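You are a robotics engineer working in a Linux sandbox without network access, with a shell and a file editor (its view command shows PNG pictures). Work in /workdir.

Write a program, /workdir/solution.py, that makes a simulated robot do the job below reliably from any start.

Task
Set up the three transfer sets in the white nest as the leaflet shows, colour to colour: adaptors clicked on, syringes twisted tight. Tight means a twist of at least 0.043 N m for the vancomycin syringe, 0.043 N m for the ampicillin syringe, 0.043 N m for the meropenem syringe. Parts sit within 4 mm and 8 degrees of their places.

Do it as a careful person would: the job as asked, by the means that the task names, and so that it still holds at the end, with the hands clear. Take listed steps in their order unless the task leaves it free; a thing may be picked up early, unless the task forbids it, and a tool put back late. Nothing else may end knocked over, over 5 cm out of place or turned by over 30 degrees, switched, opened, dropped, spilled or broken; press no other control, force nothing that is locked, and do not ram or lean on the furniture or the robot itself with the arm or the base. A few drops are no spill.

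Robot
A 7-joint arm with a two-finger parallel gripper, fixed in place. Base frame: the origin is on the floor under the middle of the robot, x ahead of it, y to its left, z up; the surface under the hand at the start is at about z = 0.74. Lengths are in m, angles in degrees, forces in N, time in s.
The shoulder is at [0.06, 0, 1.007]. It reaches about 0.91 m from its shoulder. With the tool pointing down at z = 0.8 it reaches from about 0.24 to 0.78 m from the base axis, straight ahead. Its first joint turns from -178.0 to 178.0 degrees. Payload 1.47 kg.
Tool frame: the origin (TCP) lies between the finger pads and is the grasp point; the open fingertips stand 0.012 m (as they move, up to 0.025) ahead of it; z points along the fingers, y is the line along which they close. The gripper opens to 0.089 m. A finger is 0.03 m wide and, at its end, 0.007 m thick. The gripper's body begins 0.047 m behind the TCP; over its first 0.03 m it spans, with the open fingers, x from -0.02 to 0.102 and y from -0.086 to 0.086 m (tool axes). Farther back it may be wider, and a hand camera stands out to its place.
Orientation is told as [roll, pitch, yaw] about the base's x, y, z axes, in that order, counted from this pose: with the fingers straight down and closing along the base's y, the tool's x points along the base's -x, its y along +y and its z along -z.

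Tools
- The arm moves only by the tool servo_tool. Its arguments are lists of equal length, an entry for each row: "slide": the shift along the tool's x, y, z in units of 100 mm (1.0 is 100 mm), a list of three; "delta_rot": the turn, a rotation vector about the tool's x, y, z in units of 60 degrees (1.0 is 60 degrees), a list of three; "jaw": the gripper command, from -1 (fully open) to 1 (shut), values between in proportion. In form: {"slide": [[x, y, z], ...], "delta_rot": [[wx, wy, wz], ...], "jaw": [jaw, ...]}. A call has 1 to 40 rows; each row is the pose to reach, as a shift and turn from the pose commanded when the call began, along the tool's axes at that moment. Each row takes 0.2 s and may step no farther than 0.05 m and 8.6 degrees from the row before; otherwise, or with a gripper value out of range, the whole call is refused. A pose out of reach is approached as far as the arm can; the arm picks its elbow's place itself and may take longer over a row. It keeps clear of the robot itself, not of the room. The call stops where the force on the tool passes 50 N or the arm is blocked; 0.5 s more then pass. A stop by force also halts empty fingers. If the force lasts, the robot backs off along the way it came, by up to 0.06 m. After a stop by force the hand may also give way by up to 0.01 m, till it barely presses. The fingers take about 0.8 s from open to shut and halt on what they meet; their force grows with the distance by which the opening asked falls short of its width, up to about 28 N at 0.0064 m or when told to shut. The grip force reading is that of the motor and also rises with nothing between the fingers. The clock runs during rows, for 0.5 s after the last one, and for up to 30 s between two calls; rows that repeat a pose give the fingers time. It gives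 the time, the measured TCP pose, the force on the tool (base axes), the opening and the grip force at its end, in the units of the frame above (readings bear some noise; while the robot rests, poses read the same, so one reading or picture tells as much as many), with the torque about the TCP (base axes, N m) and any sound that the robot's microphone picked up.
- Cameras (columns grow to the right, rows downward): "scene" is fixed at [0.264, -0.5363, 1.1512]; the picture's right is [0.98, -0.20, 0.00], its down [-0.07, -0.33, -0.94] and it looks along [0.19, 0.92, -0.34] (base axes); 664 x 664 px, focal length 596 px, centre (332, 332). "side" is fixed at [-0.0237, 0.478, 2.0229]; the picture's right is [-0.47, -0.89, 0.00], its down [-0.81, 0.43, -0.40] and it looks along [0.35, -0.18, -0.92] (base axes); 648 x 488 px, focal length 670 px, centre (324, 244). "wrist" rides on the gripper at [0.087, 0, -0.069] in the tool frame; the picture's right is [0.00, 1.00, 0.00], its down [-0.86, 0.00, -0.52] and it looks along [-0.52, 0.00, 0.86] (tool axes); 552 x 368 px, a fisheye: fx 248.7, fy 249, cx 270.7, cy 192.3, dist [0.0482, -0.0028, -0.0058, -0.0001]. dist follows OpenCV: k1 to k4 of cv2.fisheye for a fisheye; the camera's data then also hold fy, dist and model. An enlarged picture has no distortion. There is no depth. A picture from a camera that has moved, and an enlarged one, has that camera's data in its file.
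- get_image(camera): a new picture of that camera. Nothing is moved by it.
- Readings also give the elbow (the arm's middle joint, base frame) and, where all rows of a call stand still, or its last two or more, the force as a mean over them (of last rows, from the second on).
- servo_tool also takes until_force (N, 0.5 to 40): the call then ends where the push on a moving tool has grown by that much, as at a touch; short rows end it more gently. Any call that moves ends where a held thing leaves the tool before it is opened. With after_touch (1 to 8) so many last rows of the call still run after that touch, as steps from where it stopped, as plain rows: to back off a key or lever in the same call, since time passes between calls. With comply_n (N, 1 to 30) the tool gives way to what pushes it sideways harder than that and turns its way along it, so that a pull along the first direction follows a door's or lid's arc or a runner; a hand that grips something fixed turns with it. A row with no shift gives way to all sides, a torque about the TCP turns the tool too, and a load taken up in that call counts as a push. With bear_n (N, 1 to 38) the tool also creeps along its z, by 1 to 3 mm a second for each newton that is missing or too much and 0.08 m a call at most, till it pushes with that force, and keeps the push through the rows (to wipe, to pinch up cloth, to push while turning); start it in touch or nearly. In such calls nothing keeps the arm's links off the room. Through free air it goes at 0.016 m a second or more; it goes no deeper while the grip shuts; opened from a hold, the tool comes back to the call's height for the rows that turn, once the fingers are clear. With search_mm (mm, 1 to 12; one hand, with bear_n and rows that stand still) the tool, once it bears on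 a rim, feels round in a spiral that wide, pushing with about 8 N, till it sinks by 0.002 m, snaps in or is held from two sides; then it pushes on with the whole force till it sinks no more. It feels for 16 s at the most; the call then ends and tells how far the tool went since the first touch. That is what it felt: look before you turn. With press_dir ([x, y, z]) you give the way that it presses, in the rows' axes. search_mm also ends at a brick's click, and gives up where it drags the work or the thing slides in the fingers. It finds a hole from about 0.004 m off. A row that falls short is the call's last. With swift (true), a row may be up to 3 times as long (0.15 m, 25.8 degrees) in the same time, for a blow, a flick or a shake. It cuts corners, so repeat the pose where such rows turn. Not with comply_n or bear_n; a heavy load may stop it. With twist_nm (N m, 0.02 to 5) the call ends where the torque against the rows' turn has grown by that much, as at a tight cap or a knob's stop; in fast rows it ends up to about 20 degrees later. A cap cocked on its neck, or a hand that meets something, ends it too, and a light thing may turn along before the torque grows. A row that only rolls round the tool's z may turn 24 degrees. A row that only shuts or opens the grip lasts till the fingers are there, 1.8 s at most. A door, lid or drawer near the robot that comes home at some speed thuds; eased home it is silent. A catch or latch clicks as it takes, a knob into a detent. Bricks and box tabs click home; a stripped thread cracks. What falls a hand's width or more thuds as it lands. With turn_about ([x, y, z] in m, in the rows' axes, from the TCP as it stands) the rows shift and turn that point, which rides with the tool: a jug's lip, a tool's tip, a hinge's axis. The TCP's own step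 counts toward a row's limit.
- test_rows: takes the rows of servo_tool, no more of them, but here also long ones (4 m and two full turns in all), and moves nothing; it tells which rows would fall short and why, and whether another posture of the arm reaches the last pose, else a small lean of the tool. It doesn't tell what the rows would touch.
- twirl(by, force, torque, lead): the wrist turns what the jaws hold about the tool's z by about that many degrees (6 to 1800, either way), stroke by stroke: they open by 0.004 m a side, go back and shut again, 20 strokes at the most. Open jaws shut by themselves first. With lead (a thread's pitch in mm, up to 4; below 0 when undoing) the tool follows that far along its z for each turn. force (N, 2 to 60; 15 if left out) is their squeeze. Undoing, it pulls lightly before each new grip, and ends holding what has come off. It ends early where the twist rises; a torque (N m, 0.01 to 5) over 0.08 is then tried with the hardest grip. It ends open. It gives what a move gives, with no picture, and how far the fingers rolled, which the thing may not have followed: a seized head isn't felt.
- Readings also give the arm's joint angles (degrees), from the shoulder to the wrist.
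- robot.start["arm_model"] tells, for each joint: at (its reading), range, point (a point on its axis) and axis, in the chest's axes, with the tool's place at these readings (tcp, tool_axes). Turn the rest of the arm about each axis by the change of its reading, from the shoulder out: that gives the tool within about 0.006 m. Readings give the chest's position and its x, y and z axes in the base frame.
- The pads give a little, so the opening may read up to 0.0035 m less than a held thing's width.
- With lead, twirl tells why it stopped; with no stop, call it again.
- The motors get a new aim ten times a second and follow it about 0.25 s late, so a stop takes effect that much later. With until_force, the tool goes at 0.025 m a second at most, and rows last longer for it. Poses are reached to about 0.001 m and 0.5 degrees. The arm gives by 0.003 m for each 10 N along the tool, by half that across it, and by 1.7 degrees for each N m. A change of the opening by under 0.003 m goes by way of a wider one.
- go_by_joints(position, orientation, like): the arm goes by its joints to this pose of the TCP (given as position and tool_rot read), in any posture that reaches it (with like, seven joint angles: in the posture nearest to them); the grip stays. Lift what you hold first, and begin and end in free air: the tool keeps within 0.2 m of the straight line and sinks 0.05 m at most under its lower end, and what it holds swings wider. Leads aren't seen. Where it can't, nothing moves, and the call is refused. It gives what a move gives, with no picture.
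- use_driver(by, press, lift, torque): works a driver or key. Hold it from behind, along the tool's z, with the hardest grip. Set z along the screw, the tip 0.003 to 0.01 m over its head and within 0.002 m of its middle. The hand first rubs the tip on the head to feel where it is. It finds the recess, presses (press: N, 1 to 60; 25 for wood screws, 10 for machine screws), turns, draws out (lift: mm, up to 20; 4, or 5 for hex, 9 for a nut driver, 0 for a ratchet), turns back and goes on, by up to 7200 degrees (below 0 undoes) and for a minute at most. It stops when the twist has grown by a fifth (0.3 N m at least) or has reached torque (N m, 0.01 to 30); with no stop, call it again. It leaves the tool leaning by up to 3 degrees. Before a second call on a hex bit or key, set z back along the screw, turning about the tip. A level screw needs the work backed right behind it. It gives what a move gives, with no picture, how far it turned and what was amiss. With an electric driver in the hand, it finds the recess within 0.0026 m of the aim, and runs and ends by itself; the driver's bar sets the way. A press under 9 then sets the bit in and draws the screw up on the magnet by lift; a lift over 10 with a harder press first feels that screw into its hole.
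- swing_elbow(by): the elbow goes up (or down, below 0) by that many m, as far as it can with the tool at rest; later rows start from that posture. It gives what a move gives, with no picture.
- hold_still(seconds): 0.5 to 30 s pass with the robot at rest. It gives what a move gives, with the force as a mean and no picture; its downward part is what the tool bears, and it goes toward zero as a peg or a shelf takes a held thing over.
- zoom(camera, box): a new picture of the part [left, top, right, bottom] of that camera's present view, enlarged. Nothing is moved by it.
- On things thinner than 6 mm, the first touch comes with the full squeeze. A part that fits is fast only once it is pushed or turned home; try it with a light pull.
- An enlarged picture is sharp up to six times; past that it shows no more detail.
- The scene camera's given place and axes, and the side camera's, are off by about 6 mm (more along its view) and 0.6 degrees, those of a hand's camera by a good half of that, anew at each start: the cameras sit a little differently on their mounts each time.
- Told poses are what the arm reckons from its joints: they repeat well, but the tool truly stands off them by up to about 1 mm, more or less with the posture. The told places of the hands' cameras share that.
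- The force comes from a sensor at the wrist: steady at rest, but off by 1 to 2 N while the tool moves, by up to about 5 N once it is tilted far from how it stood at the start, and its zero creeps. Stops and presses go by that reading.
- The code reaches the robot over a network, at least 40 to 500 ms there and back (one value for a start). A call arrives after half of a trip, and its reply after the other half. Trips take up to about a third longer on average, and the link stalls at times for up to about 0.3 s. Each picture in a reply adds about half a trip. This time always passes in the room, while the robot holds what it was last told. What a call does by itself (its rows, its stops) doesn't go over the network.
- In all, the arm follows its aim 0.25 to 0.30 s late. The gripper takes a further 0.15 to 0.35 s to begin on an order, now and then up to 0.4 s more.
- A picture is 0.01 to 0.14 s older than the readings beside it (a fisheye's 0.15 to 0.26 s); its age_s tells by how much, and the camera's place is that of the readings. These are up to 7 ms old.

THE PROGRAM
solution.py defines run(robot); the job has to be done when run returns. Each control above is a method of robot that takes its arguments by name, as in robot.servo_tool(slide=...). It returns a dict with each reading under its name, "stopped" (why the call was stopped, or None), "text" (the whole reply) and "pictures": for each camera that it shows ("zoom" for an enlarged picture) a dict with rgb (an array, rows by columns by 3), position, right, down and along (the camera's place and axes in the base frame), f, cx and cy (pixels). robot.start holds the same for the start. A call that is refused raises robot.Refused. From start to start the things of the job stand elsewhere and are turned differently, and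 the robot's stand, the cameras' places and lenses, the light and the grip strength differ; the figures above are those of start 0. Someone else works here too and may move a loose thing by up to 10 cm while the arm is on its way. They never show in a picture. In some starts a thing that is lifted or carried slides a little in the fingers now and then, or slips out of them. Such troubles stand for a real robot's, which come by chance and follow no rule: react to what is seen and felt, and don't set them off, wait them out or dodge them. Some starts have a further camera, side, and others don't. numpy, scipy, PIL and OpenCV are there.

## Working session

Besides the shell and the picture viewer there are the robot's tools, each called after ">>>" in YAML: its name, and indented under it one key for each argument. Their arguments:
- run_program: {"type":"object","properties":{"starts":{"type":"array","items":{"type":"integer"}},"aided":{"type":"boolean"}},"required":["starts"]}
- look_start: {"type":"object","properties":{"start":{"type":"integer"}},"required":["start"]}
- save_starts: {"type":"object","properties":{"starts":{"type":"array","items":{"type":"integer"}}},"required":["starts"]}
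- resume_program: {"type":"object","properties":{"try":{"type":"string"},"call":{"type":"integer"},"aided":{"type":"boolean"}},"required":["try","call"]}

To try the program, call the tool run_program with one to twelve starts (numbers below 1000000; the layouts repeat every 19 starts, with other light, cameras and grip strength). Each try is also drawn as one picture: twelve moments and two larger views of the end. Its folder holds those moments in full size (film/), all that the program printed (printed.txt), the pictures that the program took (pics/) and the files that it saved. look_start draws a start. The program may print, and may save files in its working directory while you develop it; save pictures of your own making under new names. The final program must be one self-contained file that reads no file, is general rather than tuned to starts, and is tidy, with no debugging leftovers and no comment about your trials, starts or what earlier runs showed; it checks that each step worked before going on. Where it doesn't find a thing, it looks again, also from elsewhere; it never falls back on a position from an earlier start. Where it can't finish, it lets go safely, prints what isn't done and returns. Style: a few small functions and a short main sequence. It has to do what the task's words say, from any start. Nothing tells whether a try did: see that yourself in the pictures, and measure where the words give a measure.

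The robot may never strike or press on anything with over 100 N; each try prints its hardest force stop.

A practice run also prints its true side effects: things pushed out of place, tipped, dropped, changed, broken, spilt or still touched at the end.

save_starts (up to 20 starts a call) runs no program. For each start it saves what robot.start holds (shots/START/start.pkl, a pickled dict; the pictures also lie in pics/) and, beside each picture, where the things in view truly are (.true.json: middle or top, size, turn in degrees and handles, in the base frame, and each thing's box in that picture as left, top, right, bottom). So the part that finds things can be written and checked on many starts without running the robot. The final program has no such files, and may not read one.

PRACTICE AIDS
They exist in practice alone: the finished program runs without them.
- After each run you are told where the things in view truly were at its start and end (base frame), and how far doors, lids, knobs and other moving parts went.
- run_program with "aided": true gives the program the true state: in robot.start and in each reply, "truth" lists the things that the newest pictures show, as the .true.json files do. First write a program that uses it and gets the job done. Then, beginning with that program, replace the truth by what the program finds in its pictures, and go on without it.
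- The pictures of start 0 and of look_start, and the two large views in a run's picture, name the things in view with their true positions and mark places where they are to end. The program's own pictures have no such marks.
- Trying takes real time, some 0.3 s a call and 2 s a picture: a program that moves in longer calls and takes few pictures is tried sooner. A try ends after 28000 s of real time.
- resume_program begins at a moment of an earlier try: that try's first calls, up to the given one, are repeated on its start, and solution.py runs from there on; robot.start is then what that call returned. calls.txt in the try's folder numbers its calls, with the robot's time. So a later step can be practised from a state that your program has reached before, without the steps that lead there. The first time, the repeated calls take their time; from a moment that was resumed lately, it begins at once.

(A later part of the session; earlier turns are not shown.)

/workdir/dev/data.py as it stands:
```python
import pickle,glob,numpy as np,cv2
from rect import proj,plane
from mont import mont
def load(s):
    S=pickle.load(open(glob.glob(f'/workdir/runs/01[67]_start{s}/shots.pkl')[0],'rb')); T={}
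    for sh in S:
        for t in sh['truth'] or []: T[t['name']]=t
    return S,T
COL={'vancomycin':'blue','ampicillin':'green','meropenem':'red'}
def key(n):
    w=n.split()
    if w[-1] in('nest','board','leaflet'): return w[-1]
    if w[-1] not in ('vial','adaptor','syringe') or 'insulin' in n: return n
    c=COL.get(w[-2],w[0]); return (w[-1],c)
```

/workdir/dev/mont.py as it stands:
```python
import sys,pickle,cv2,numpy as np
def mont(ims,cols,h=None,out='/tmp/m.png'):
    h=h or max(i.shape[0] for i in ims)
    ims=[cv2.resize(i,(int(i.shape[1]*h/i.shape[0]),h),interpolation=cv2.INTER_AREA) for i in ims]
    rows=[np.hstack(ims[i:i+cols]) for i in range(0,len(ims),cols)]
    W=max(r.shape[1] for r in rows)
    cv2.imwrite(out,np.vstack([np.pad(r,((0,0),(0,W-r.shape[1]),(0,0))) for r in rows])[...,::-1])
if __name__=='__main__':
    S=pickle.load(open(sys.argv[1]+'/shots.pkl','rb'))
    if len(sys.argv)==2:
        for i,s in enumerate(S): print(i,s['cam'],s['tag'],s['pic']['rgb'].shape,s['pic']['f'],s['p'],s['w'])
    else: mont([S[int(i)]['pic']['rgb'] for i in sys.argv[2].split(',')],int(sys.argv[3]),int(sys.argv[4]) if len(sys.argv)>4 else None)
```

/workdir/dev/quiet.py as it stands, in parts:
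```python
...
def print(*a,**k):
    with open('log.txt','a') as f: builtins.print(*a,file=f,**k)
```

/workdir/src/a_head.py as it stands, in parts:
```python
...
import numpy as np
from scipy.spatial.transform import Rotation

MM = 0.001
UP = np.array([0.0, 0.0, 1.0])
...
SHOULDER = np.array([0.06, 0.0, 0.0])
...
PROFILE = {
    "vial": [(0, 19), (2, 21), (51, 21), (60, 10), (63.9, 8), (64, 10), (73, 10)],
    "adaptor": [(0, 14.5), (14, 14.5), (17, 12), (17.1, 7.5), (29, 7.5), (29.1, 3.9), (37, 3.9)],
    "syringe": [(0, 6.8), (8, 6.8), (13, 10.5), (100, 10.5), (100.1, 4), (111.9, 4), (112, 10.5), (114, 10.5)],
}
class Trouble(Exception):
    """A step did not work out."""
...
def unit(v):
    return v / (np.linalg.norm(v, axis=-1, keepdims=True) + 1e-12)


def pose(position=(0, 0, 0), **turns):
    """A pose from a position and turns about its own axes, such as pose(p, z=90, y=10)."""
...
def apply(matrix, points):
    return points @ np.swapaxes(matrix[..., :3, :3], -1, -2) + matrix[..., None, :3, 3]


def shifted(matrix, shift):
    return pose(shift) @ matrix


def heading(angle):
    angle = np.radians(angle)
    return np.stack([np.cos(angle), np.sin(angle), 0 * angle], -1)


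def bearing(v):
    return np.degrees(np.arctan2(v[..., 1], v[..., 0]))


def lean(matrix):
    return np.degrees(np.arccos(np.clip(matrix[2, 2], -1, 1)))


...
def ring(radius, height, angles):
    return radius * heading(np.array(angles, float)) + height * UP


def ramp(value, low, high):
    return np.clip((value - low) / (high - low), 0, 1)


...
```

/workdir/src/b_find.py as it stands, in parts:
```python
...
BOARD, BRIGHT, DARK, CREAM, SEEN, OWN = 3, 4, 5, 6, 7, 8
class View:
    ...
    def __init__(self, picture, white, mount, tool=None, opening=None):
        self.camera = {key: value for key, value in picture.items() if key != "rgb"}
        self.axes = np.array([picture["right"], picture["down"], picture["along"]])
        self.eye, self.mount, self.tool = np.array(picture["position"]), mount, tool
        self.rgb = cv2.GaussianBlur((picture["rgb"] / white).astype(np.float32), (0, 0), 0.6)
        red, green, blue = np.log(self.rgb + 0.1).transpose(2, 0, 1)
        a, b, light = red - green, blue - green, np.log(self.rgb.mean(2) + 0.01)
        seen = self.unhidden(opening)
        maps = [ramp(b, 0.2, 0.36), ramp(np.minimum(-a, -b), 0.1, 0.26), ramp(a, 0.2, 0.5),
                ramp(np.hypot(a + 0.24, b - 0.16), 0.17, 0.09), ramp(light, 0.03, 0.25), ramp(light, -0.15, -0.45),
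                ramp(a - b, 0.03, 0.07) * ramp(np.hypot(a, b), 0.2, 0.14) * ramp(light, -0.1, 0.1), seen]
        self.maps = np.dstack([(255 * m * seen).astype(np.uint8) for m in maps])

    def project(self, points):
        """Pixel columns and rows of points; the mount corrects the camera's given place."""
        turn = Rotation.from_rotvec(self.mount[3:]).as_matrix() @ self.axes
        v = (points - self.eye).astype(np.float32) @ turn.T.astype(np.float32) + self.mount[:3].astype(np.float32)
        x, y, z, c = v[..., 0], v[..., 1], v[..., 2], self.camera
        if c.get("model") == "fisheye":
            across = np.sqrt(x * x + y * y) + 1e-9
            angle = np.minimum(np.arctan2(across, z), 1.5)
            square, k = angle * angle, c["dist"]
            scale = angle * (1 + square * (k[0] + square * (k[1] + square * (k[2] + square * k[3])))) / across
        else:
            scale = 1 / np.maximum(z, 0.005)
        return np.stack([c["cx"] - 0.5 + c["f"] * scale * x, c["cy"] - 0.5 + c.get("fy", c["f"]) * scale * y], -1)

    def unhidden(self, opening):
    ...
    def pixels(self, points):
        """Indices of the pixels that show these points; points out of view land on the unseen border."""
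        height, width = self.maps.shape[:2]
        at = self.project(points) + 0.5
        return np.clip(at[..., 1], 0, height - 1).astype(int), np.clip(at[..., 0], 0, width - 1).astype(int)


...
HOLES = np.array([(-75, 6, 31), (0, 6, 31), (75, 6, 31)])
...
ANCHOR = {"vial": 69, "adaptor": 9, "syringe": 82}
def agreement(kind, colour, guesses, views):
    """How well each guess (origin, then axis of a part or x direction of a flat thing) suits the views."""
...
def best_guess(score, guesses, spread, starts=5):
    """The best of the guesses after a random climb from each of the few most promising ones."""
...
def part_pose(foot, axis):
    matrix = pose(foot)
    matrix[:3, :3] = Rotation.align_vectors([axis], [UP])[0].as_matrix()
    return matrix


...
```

View /tmp/m.png

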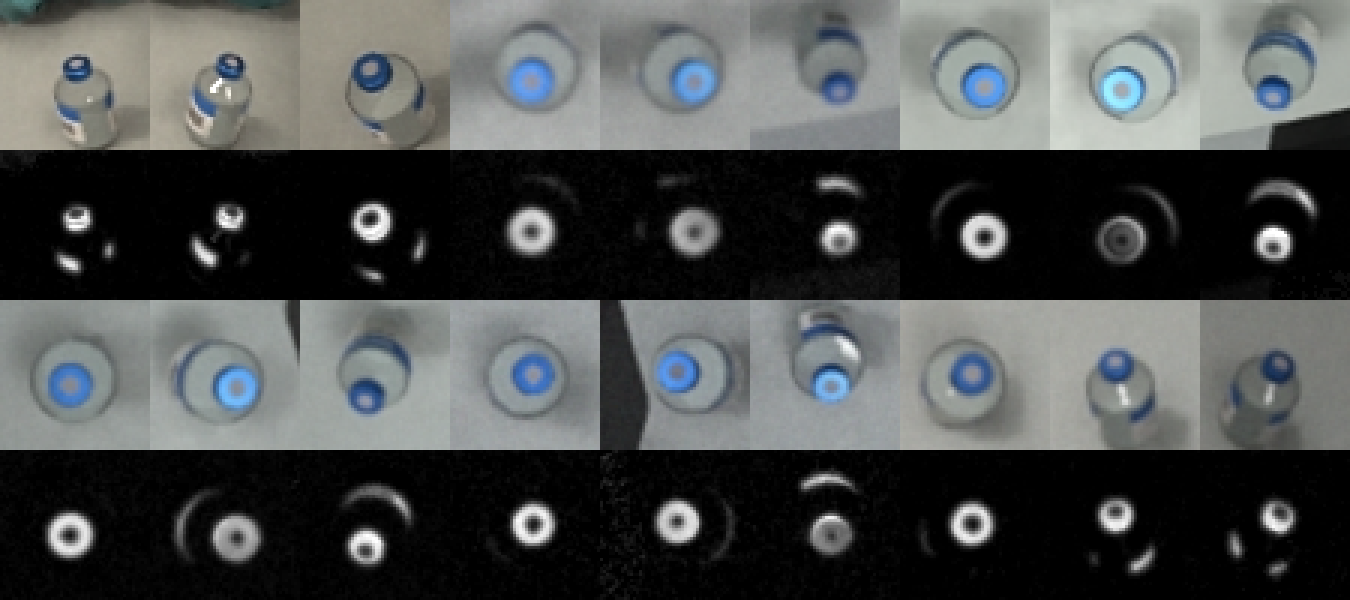

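```bash
cd /workdir/src; sed -i "s/    if w\[-1\] in('nest','board','leaflet'): return w\[-1\]/    if w[-1] in('nest','board','leaflet') and 'cold' not in n: return w[-1]/" ../dev/data.py
python3 - <<'E'
import re
s=open('b_find.py').read()
s=s.replace('''        seen = self.unhidden(opening)
        maps = [ramp(b, 0.2, 0.36),''','''        glare = 0.2 * (picture["rgb"][..., 2] > 245) * (a < -0.25)
        seen = self.unhidden(opening)
        maps = [ramp(b + glare, 0.2, 0.36),''')
s=s.replace('''        turn = Rotation.from_rotvec(self.mount[3:]).as_matrix() @ self.axes
        v = (points - self.eye).astype(np.float32) @ turn.T.astype(np.float32) + self.mount[:3].astype(np.float32)
''','''        turn = Rotation.from_rotvec(self.mount[3:]).as_matrix() @ self.axes
        v = points @ turn.T.astype(points.dtype) + (self.mount[:3] - turn @ self.eye).astype(points.dtype)
''')
s=s.replace("at = self.project(points) + 0.5","at = self.project(points.astype(np.float32)) + 0.5")
open('b_find.py','w').write(s)
s=open('a_head.py').read()
s=s.replace("from scipy.spatial.transform","from scipy.optimize import least_squares\nfrom scipy.spatial.transform")
open('a_head.py','w').write(s)
E
cat > c_fit.py <<'E'

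# ---------------------------------------------------------------- measuring things by their edges

# Edges of the round parts: circles as (height, radius) and flanks as (from, to, radius).
CIRCLES = {"vial": [(73, 10), (73, 4.5), (64, 10), (47, 21), (33, 21)],
           "adaptor": [(0, 14.5), (14, 14.5), (17, 7.5), (29, 7.5), (37, 3.9)],
           "syringe": [(114, 10.5), (96, 10.5), (74, 10.5)]}
FLANK_LINES = {"vial": [(64, 73, 10), (10, 47, 21)],
               "adaptor": [(0, 14, 14.5), (17, 29, 7.5)],
               "syringe": [(14, 96, 10.5)]}


def circle(centre, radius):
    angles = np.linspace(0, 360, int(3 * radius) + 8, endpoint=False)
    return np.hstack([ring(radius, 0, angles) + centre, heading(angles + 90)])


def line(start, end):
    start, end = np.array(start, float), np.array(end, float)
    points = np.linspace(start, end, int(np.linalg.norm(end - start) / 2) + 2)[1:-1]
    return np.hstack([points, 0 * points + unit(end - start)])


def rectangle(centre, length, width):
    corners = np.array([(-1, -1, 0), (1, -1, 0), (1, 1, 0), (-1, 1, 0)]) * [length / 2, width / 2, 0] + centre
    return [line(corners[i - 1], corners[i]) for i in range(4)]


def outline(kind, eye, flange):
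    """The edge points of a thing that show from `eye`, and their tangents, all in its own frame."""
    if kind == "nest":
        edges = [circle(hole, 21.75) for hole in HOLES] + [e for x in HOLES[:, 0] for e in rectangle((x, -28, 31), 62, 16)]
        edges = np.concatenate(edges)
        return edges[:, :3] * MM, edges[:, 3:]
    eye = eye / MM
    edges = [circle(height * UP, radius) for height, radius in CIRCLES[kind]]
    for low, high, radius in FLANK_LINES[kind]:
        graze = np.degrees(np.arccos(min(radius / np.hypot(*eye[:2]), 1)))
        edges += [line(p + low * UP, p + high * UP) for p in ring(radius, 0, bearing(eye) + np.array([graze, -graze]))]
    if flange:
        edges += rectangle(100 * UP, 36, 21)
    edges = np.concatenate(edges)
    ray = edges[:, None, :3] + unit(eye - edges[:, :3])[:, None] * np.arange(1.5, 90, 1.5)[:, None]
    inside = np.hypot(ray[..., 0], ray[..., 1]) < np.interp(ray[..., 2], *np.array(PROFILE[kind]).T, 0, 0) - 0.3
    if flange:
        inside |= (np.abs(ray - 98.8 * UP) < [18, 10.5, 1]).all(-1)
    edges = edges[~inside.any(1)]
    return edges[:, :3] * MM, edges[:, 3:]


def match_edges(kind, where, view, reach, flange=False):
    """For each edge point: the strongest edge in the picture within `reach` across it."""
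    local, tangent = outline(kind, apply(np.linalg.inv(where), view.eye[None])[0], flange)
    shown = view.maps[view.pixels(apply(where, local)) + (SEEN,)] > 0
    local, tangent = local[shown], tangent[shown]
    if not len(local):
        return local, local[:, :2], local[:, :2], local[:, 0]
    points = apply(where, local)
    at = view.project(points)
    normal = unit(view.project(apply(where, local + 0.1 * MM * tangent)) - at)[:, ::-1] * [1, -1]
    scale = view.camera["f"] / np.linalg.norm(points - view.eye, axis=1)[:, None]
    offsets = np.linspace(-reach, reach, 41)

    def sample(extra):
        spots = (at[:, None] + normal[:, None] * (offsets * scale + extra)[..., None]).astype(np.float32)
        return cv2.remap(view.rgb, spots[..., 0], spots[..., 1], cv2.INTER_LINEAR, borderMode=cv2.BORDER_REPLICATE)

    before, after = sample(-1.2), sample(1.2)
    change = (after - before) / (0.4 + (after + before).mean(2, keepdims=True) / 2)
    strength = np.linalg.norm(3 * change - 2.4 * change.mean(2, keepdims=True), axis=2)
    best = (strength * np.exp(-(offsets / reach) ** 2)).argmax(1)
    weight = ramp(strength[np.arange(len(best)), best] - strength.min(1), 0.025, 0.15)
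    return local, at + normal * offsets[best, None] * scale, normal / scale, weight


def fit(kind, where, views, freedom, about=None, flange=False, mount=None):
    """The pose that lays a thing's outline on the edges in the views, and the share that it matches.

    `freedom` tells how far it may shift along (mm) and turn about the axes of the frame `about`.
    With `mount`, the camera's place on the hand is corrected too.
    """
    about = where if about is None else about
    scale = np.concatenate([np.array(freedom[:3]) * MM, np.radians(freedom[3:])])

    def moved(x):
        change = pose(x[:3] * scale[:3])
        change[:3, :3] = Rotation.from_rotvec(x[3:6] * scale[3:]).as_matrix()
        if mount is not None:
            mount[:] = x[6:] * np.repeat([0.003, 0.006], 3)
        return about @ change @ np.linalg.inv(about) @ where

    def misses(x):
        now = moved(x)
        return np.concatenate([((view.project(apply(now, local)) - target) * across).sum(1)
                               for view, (local, target, across, _) in zip(views, matches)])

    x = np.zeros(6 if mount is None else 12)
    for reach in np.array(([8, 6, 4] if mount is not None else []) + [3, 2.5, 2, 1.5, 1, 1]) * MM:
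        matches = [match_edges(kind, moved(x), view, reach, flange) for view in views]
        weight = np.concatenate([m[3] for m in matches])
        for _ in range(2):
            trust = np.sqrt(weight / (1 + (misses(x) / (0.3 * reach)) ** 2)) / (0.8 * MM)
            x = least_squares(lambda y: np.concatenate([misses(y) * trust, y]), x, max_nfev=3).x
    return moved(x), (np.sqrt(weight) * (np.abs(misses(x)) < 0.5 * MM)).sum() / (len(weight) + 10)


def with_flange(where, views):
    """A syringe's pose, turned so that its x lies along the finger flange."""
    def support(turned):
        matches = [match_edges("syringe", turned, view, 0.8 * MM, True) for view in views]
        return np.concatenate([weight[local[:, 2] == 100 * MM] for local, _, _, weight in matches] + [[0]]).mean()

    return max((where @ pose(z=angle) for angle in range(0, 180, 5)), key=support)


def measure_part(kind, colour, rough, views):
    """A part's exact pose from close views, and how well it is borne out in the last of them."""
    anchor = ANCHOR[kind] * MM

    def score(guesses):
        axis = unit(guesses[:, 3:])
        return agreement(kind, colour, np.hstack([guesses[:, :3] - anchor * axis, axis]), views)

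    start = np.concatenate([rough[:3, 3] + anchor * rough[:3, 2], rough[:3, 2]])
    guess = best_guess(score, start[None], np.array([0.002] * 3 + [0.03] * 3), 1)[1]
    starts = [rough, part_pose(guess[:3] - anchor * unit(guess[3:]), unit(guess[3:]))]
    starts += [part_pose(guess[:3] - anchor * UP, UP)] * bool(lean(rough) < 25)
    fits = [fit(kind, s, views, (4, 4, 4, 10, 10, 0), s @ pose(anchor * UP)) for s in starts]
    where = max(fits, key=lambda pair: pair[1])[0]
    if kind == "syringe":
        where = fit(kind, with_flange(where, views), views, (2, 2, 2, 4, 4, 8), flange=True)[0]
    return where


def borne_out(kind, colour, where, views):
    """Whether both the colours and the edges in the views show the part at this pose."""
    colours = agreement(kind, colour, np.concatenate([where[:3, 3], where[:3, 2]])[None], views)[0]
    edges = fit(kind, where, views, (0.5, 0.5, 0.5, 1, 1, 0))[1]
    print("   borne", kind, colour, round(float(colours), 2), round(float(edges), 2))  # DEBUG
    return colours > 0.2 and edges > 0.25

E
cat > d_arm.py <<'E'

# ---------------------------------------------------------------- the arm

FINGERS_DOWN = np.diag([-1.0, 1.0, -1.0])
JOINT_LIMITS = np.array([(-170, 170), (-110, 112), (-1, 1), (30, 172), (-170, 170), (-88, 165), (-158, 158)])
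FULL_OPENING = 0.0887


class Arm:
    """The robot's controls, its last readings and a model of its joints."""

    def __init__(self, robot):
        self.robot, self.jaw = robot, -1.0
        self.note(robot.hold_still(seconds=0.5))
        model, chest = robot.start["arm_model"], np.array(robot.start["chest position"])
        self.zero, self.points, self.axes = np.array(model["at"]), model["point"] + chest, unit(np.array(model["axis"]))
        self.zero_tool = pose(model["tcp"] + chest)
        self.zero_tool[:3, :3] = np.array(model["tool_axes"]).T

    def note(self, reply):
        self.reply, self.opening = reply, reply["gripper_width"]
        self.tool = pose(reply["position"])
        self.tool[:3, :3] = Rotation.from_euler("xyz", reply["tool_rot"], degrees=True).as_matrix() @ FINGERS_DOWN
        self.joints, self.force, self.moment = (np.array(reply[key]) for key in ("joint angles", "force", "moment"))
        return reply

    def forward(self, joints):
        """Tool poses, and the points and axes of the joints, for rows of joint angles."""
        chain, points, axes = np.tile(np.eye(4), (len(joints), 1, 1)), [], []
        for point, axis, angle in zip(self.points, self.axes, np.radians(joints - self.zero).T):
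            points.append(chain[:, :3, :3] @ point + chain[:, :3, 3])
            axes.append(chain[:, :3, :3] @ axis)
            chain[:, :3, :3] = chain[:, :3, :3] @ Rotation.from_rotvec(np.outer(angle, axis)).as_matrix()
            chain[:, :3, 3] = points[-1] - chain[:, :3, :3] @ point
        return chain @ self.zero_tool, np.stack(points, 1), np.stack(axes, 1)

    def solve(self, goals):
        """Joint angles with the elbow up for tool poses, and which of the poses are well within reach."""
        joints = np.tile([0.0, 15, 0, 100, 0, 65, 0], (len(goals), 1))
        joints[:, 0] = bearing(goals[:, :3, 3] - 0.2 * goals[:, :3, 2] - SHOULDER)
        joints[:, 6] = (joints[:, 0] - bearing(goals[:, :3, 1]) + 90) % 360 - 180
        used = [0, 1, 3, 4, 5, 6]
        for _ in range(25):
            tools, points, axes = self.forward(joints)
            turn = Rotation.from_matrix(goals[:, :3, :3] @ np.swapaxes(tools[:, :3, :3], 1, 2)).as_rotvec()
            error = np.hstack([goals[:, :3, 3] - tools[:, :3, 3], 0.3 * turn])
            jacobian = np.concatenate([np.cross(axes, tools[:, None, :3, 3] - points), 0.3 * axes], 2)[:, used]
            step = np.linalg.solve(jacobian @ np.swapaxes(jacobian, 1, 2) + 1e-4 * np.eye(6), jacobian @ error[..., None])[..., 0]
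            joints[:, used] += np.degrees(step / np.maximum(1, np.abs(step).max(1, keepdims=True) / 0.4))
        joints[:, 6] = (joints[:, 6] + 180) % 360 - 180
        within = ((joints >= JOINT_LIMITS[:, 0]) & (joints <= JOINT_LIMITS[:, 1])).all(1)
        return joints, within & (np.linalg.norm(error, axis=1) < MM)

    def follow(self, goals, **options):
        """Run through tool poses, one row each."""
        steps = np.linalg.inv(self.tool) @ np.array(goals)
        return self.note(self.robot.servo_tool(
            slide=(steps[:, :3, 3] / 0.1).tolist(), jaw=[self.jaw] * len(steps),
            delta_rot=(Rotation.from_matrix(steps[:, :3, :3]).as_rotvec(degrees=True) / 60).tolist(), **options))

    def move(self, goal, step=0.02, **options):
        """Go straight to a tool pose."""
        turn = Rotation.from_matrix(goal[:3, :3] @ self.tool[:3, :3].T)
        shift = goal[:3, 3] - self.tool[:3, 3]
        count = int(np.clip(max(np.linalg.norm(shift) / step, np.degrees(turn.magnitude()) / 7), 0, 38)) + 1
        rows = [shifted(self.tool, share * shift) for share in np.arange(1, count + 1) / count]
        for i, row in enumerate(rows):
            row[:3, :3] = (turn ** ((i + 1) / count)).as_matrix() @ row[:3, :3]
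        return self.follow(rows + rows[-1:], **options)

    def settle(self, goal):
        """Go to a tool pose and correct what is left of the way."""
        for _ in range(4):
            self.move(goal)
            if np.linalg.norm(goal[:3, 3] - self.tool[:3, 3]) < 0.6 * MM:
                break

    def swing(self, goal, joints):
        """Go by the joints to a tool pose."""
        angles = Rotation.from_matrix(goal[:3, :3] @ FINGERS_DOWN).as_euler("xyz", degrees=True)
        self.note(self.robot.go_by_joints(position=goal[:3, 3].tolist(), orientation=angles.tolist(), like=joints.tolist()))
        if np.linalg.norm(goal[:3, 3] - self.tool[:3, 3]) > 0.01:
            raise Trouble(f"the arm did not arrive ({self.reply['stopped']})")

    def grip(self, opening):
        jaw = float(np.clip(1 - 2 * opening / FULL_OPENING, -1, 1))
        if jaw != self.jaw:
            self.jaw = jaw
            self.follow([self.tool])

    def down(self):
        return (self.tool[:3, :3].T @ -UP).tolist()

    def unload(self, free_force):
        """Give way until the hand no longer presses on anything."""
        for _ in range(5):
            load = self.force - free_force
            if np.linalg.norm(load) < 2.5:
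                break
            self.move(shifted(self.tool, np.clip(load * [0.25, 0.25, 0.5], -10, 10) * MM), 0.004)

E
python3 - <<'E'
import pickle,numpy as np
st=pickle.load(open('/workdir/shots/4/start.pkl','rb')); print(st['arm_model']['tool_axes'],st['arm_model']['tcp'],st['tool_rot'],st['position'],st['chest axes']); print(list(st.keys()))
E
grep -h -o "[^.]*sank[^.]*\.\|[^.]*search[^.]*\." /workdir/runs/005_start0/printed.txt | head -5; tail -5 /workdir/runs/014_start2/printed.txt | cut -c1-400
```

```text
[[-1.0, -0.0001, 0.0], [-0.0001, 1.0, 0.0003], [0.0, 0.0003, -1.0]] [0.2253, 0.3961, 0.0379] [0.0, 0.0, 0.0] [0.2254, 0.3961, 1.0449] [[1.0, 0.0, 0.0], [0.0, 1.0, 0.0], [0.0, 0.0, 1.0]]
['stopped', 'text', 'clock', 'position', 'tool_rot', 'force', 'moment', 'gripper_width', 'grasp_force', 'joint angles', 'elbow', 'chest position', 'chest axes', 'pictures', 'arm_model']
6 stop: stopped in row 3: it sank and bears again, or is held from two sides; the commanded pose is now the measured one [] ['mean force: [-1.
    bear 22 [([0.528, -0.381], 2, 0.751), ([0.529, -0.382], 3, 0.813)] [ 0.5287 -0.3829  0.8382] [-6.9, 4.2, 20.9]  snap
[(np.float64(0.8382), 18.8, None), (np.float64(0.8382), 14.9, None), (np.float64(0.8382), 12.4, None), (np.float64(0.8383), 9.3, None), (np.float64(0.8383), 6.3, None), (np.float64(0.8384), 3.4, None), (np.float64(0.8381), 1.9, None), (np.float64(0.8403), 0.1, None), (np.float64(0.8419), 0.0, None)]
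    pulled [([0.528, -0.379], 1, 0.755), ([0.528, -0.38], 3, 0.817)] [ 0.5282 -0.3808  0.8419] [-0.2, -0.3, 0.0]  None
[(np.float64(0.8436), -0.2, None), (np.float64(0.8457), -0.1, None), (np.float64(0.8476), -0.2, None), (np.float64(0.8498), -0.3, None)]
    pulled [([0.528, -0.379], 1, 0.763), ([0.529, -0.38], 3, 0.825)] [ 0.5283 -0.3808  0.8498] [0.0, -0.1, -0.3]  None
```

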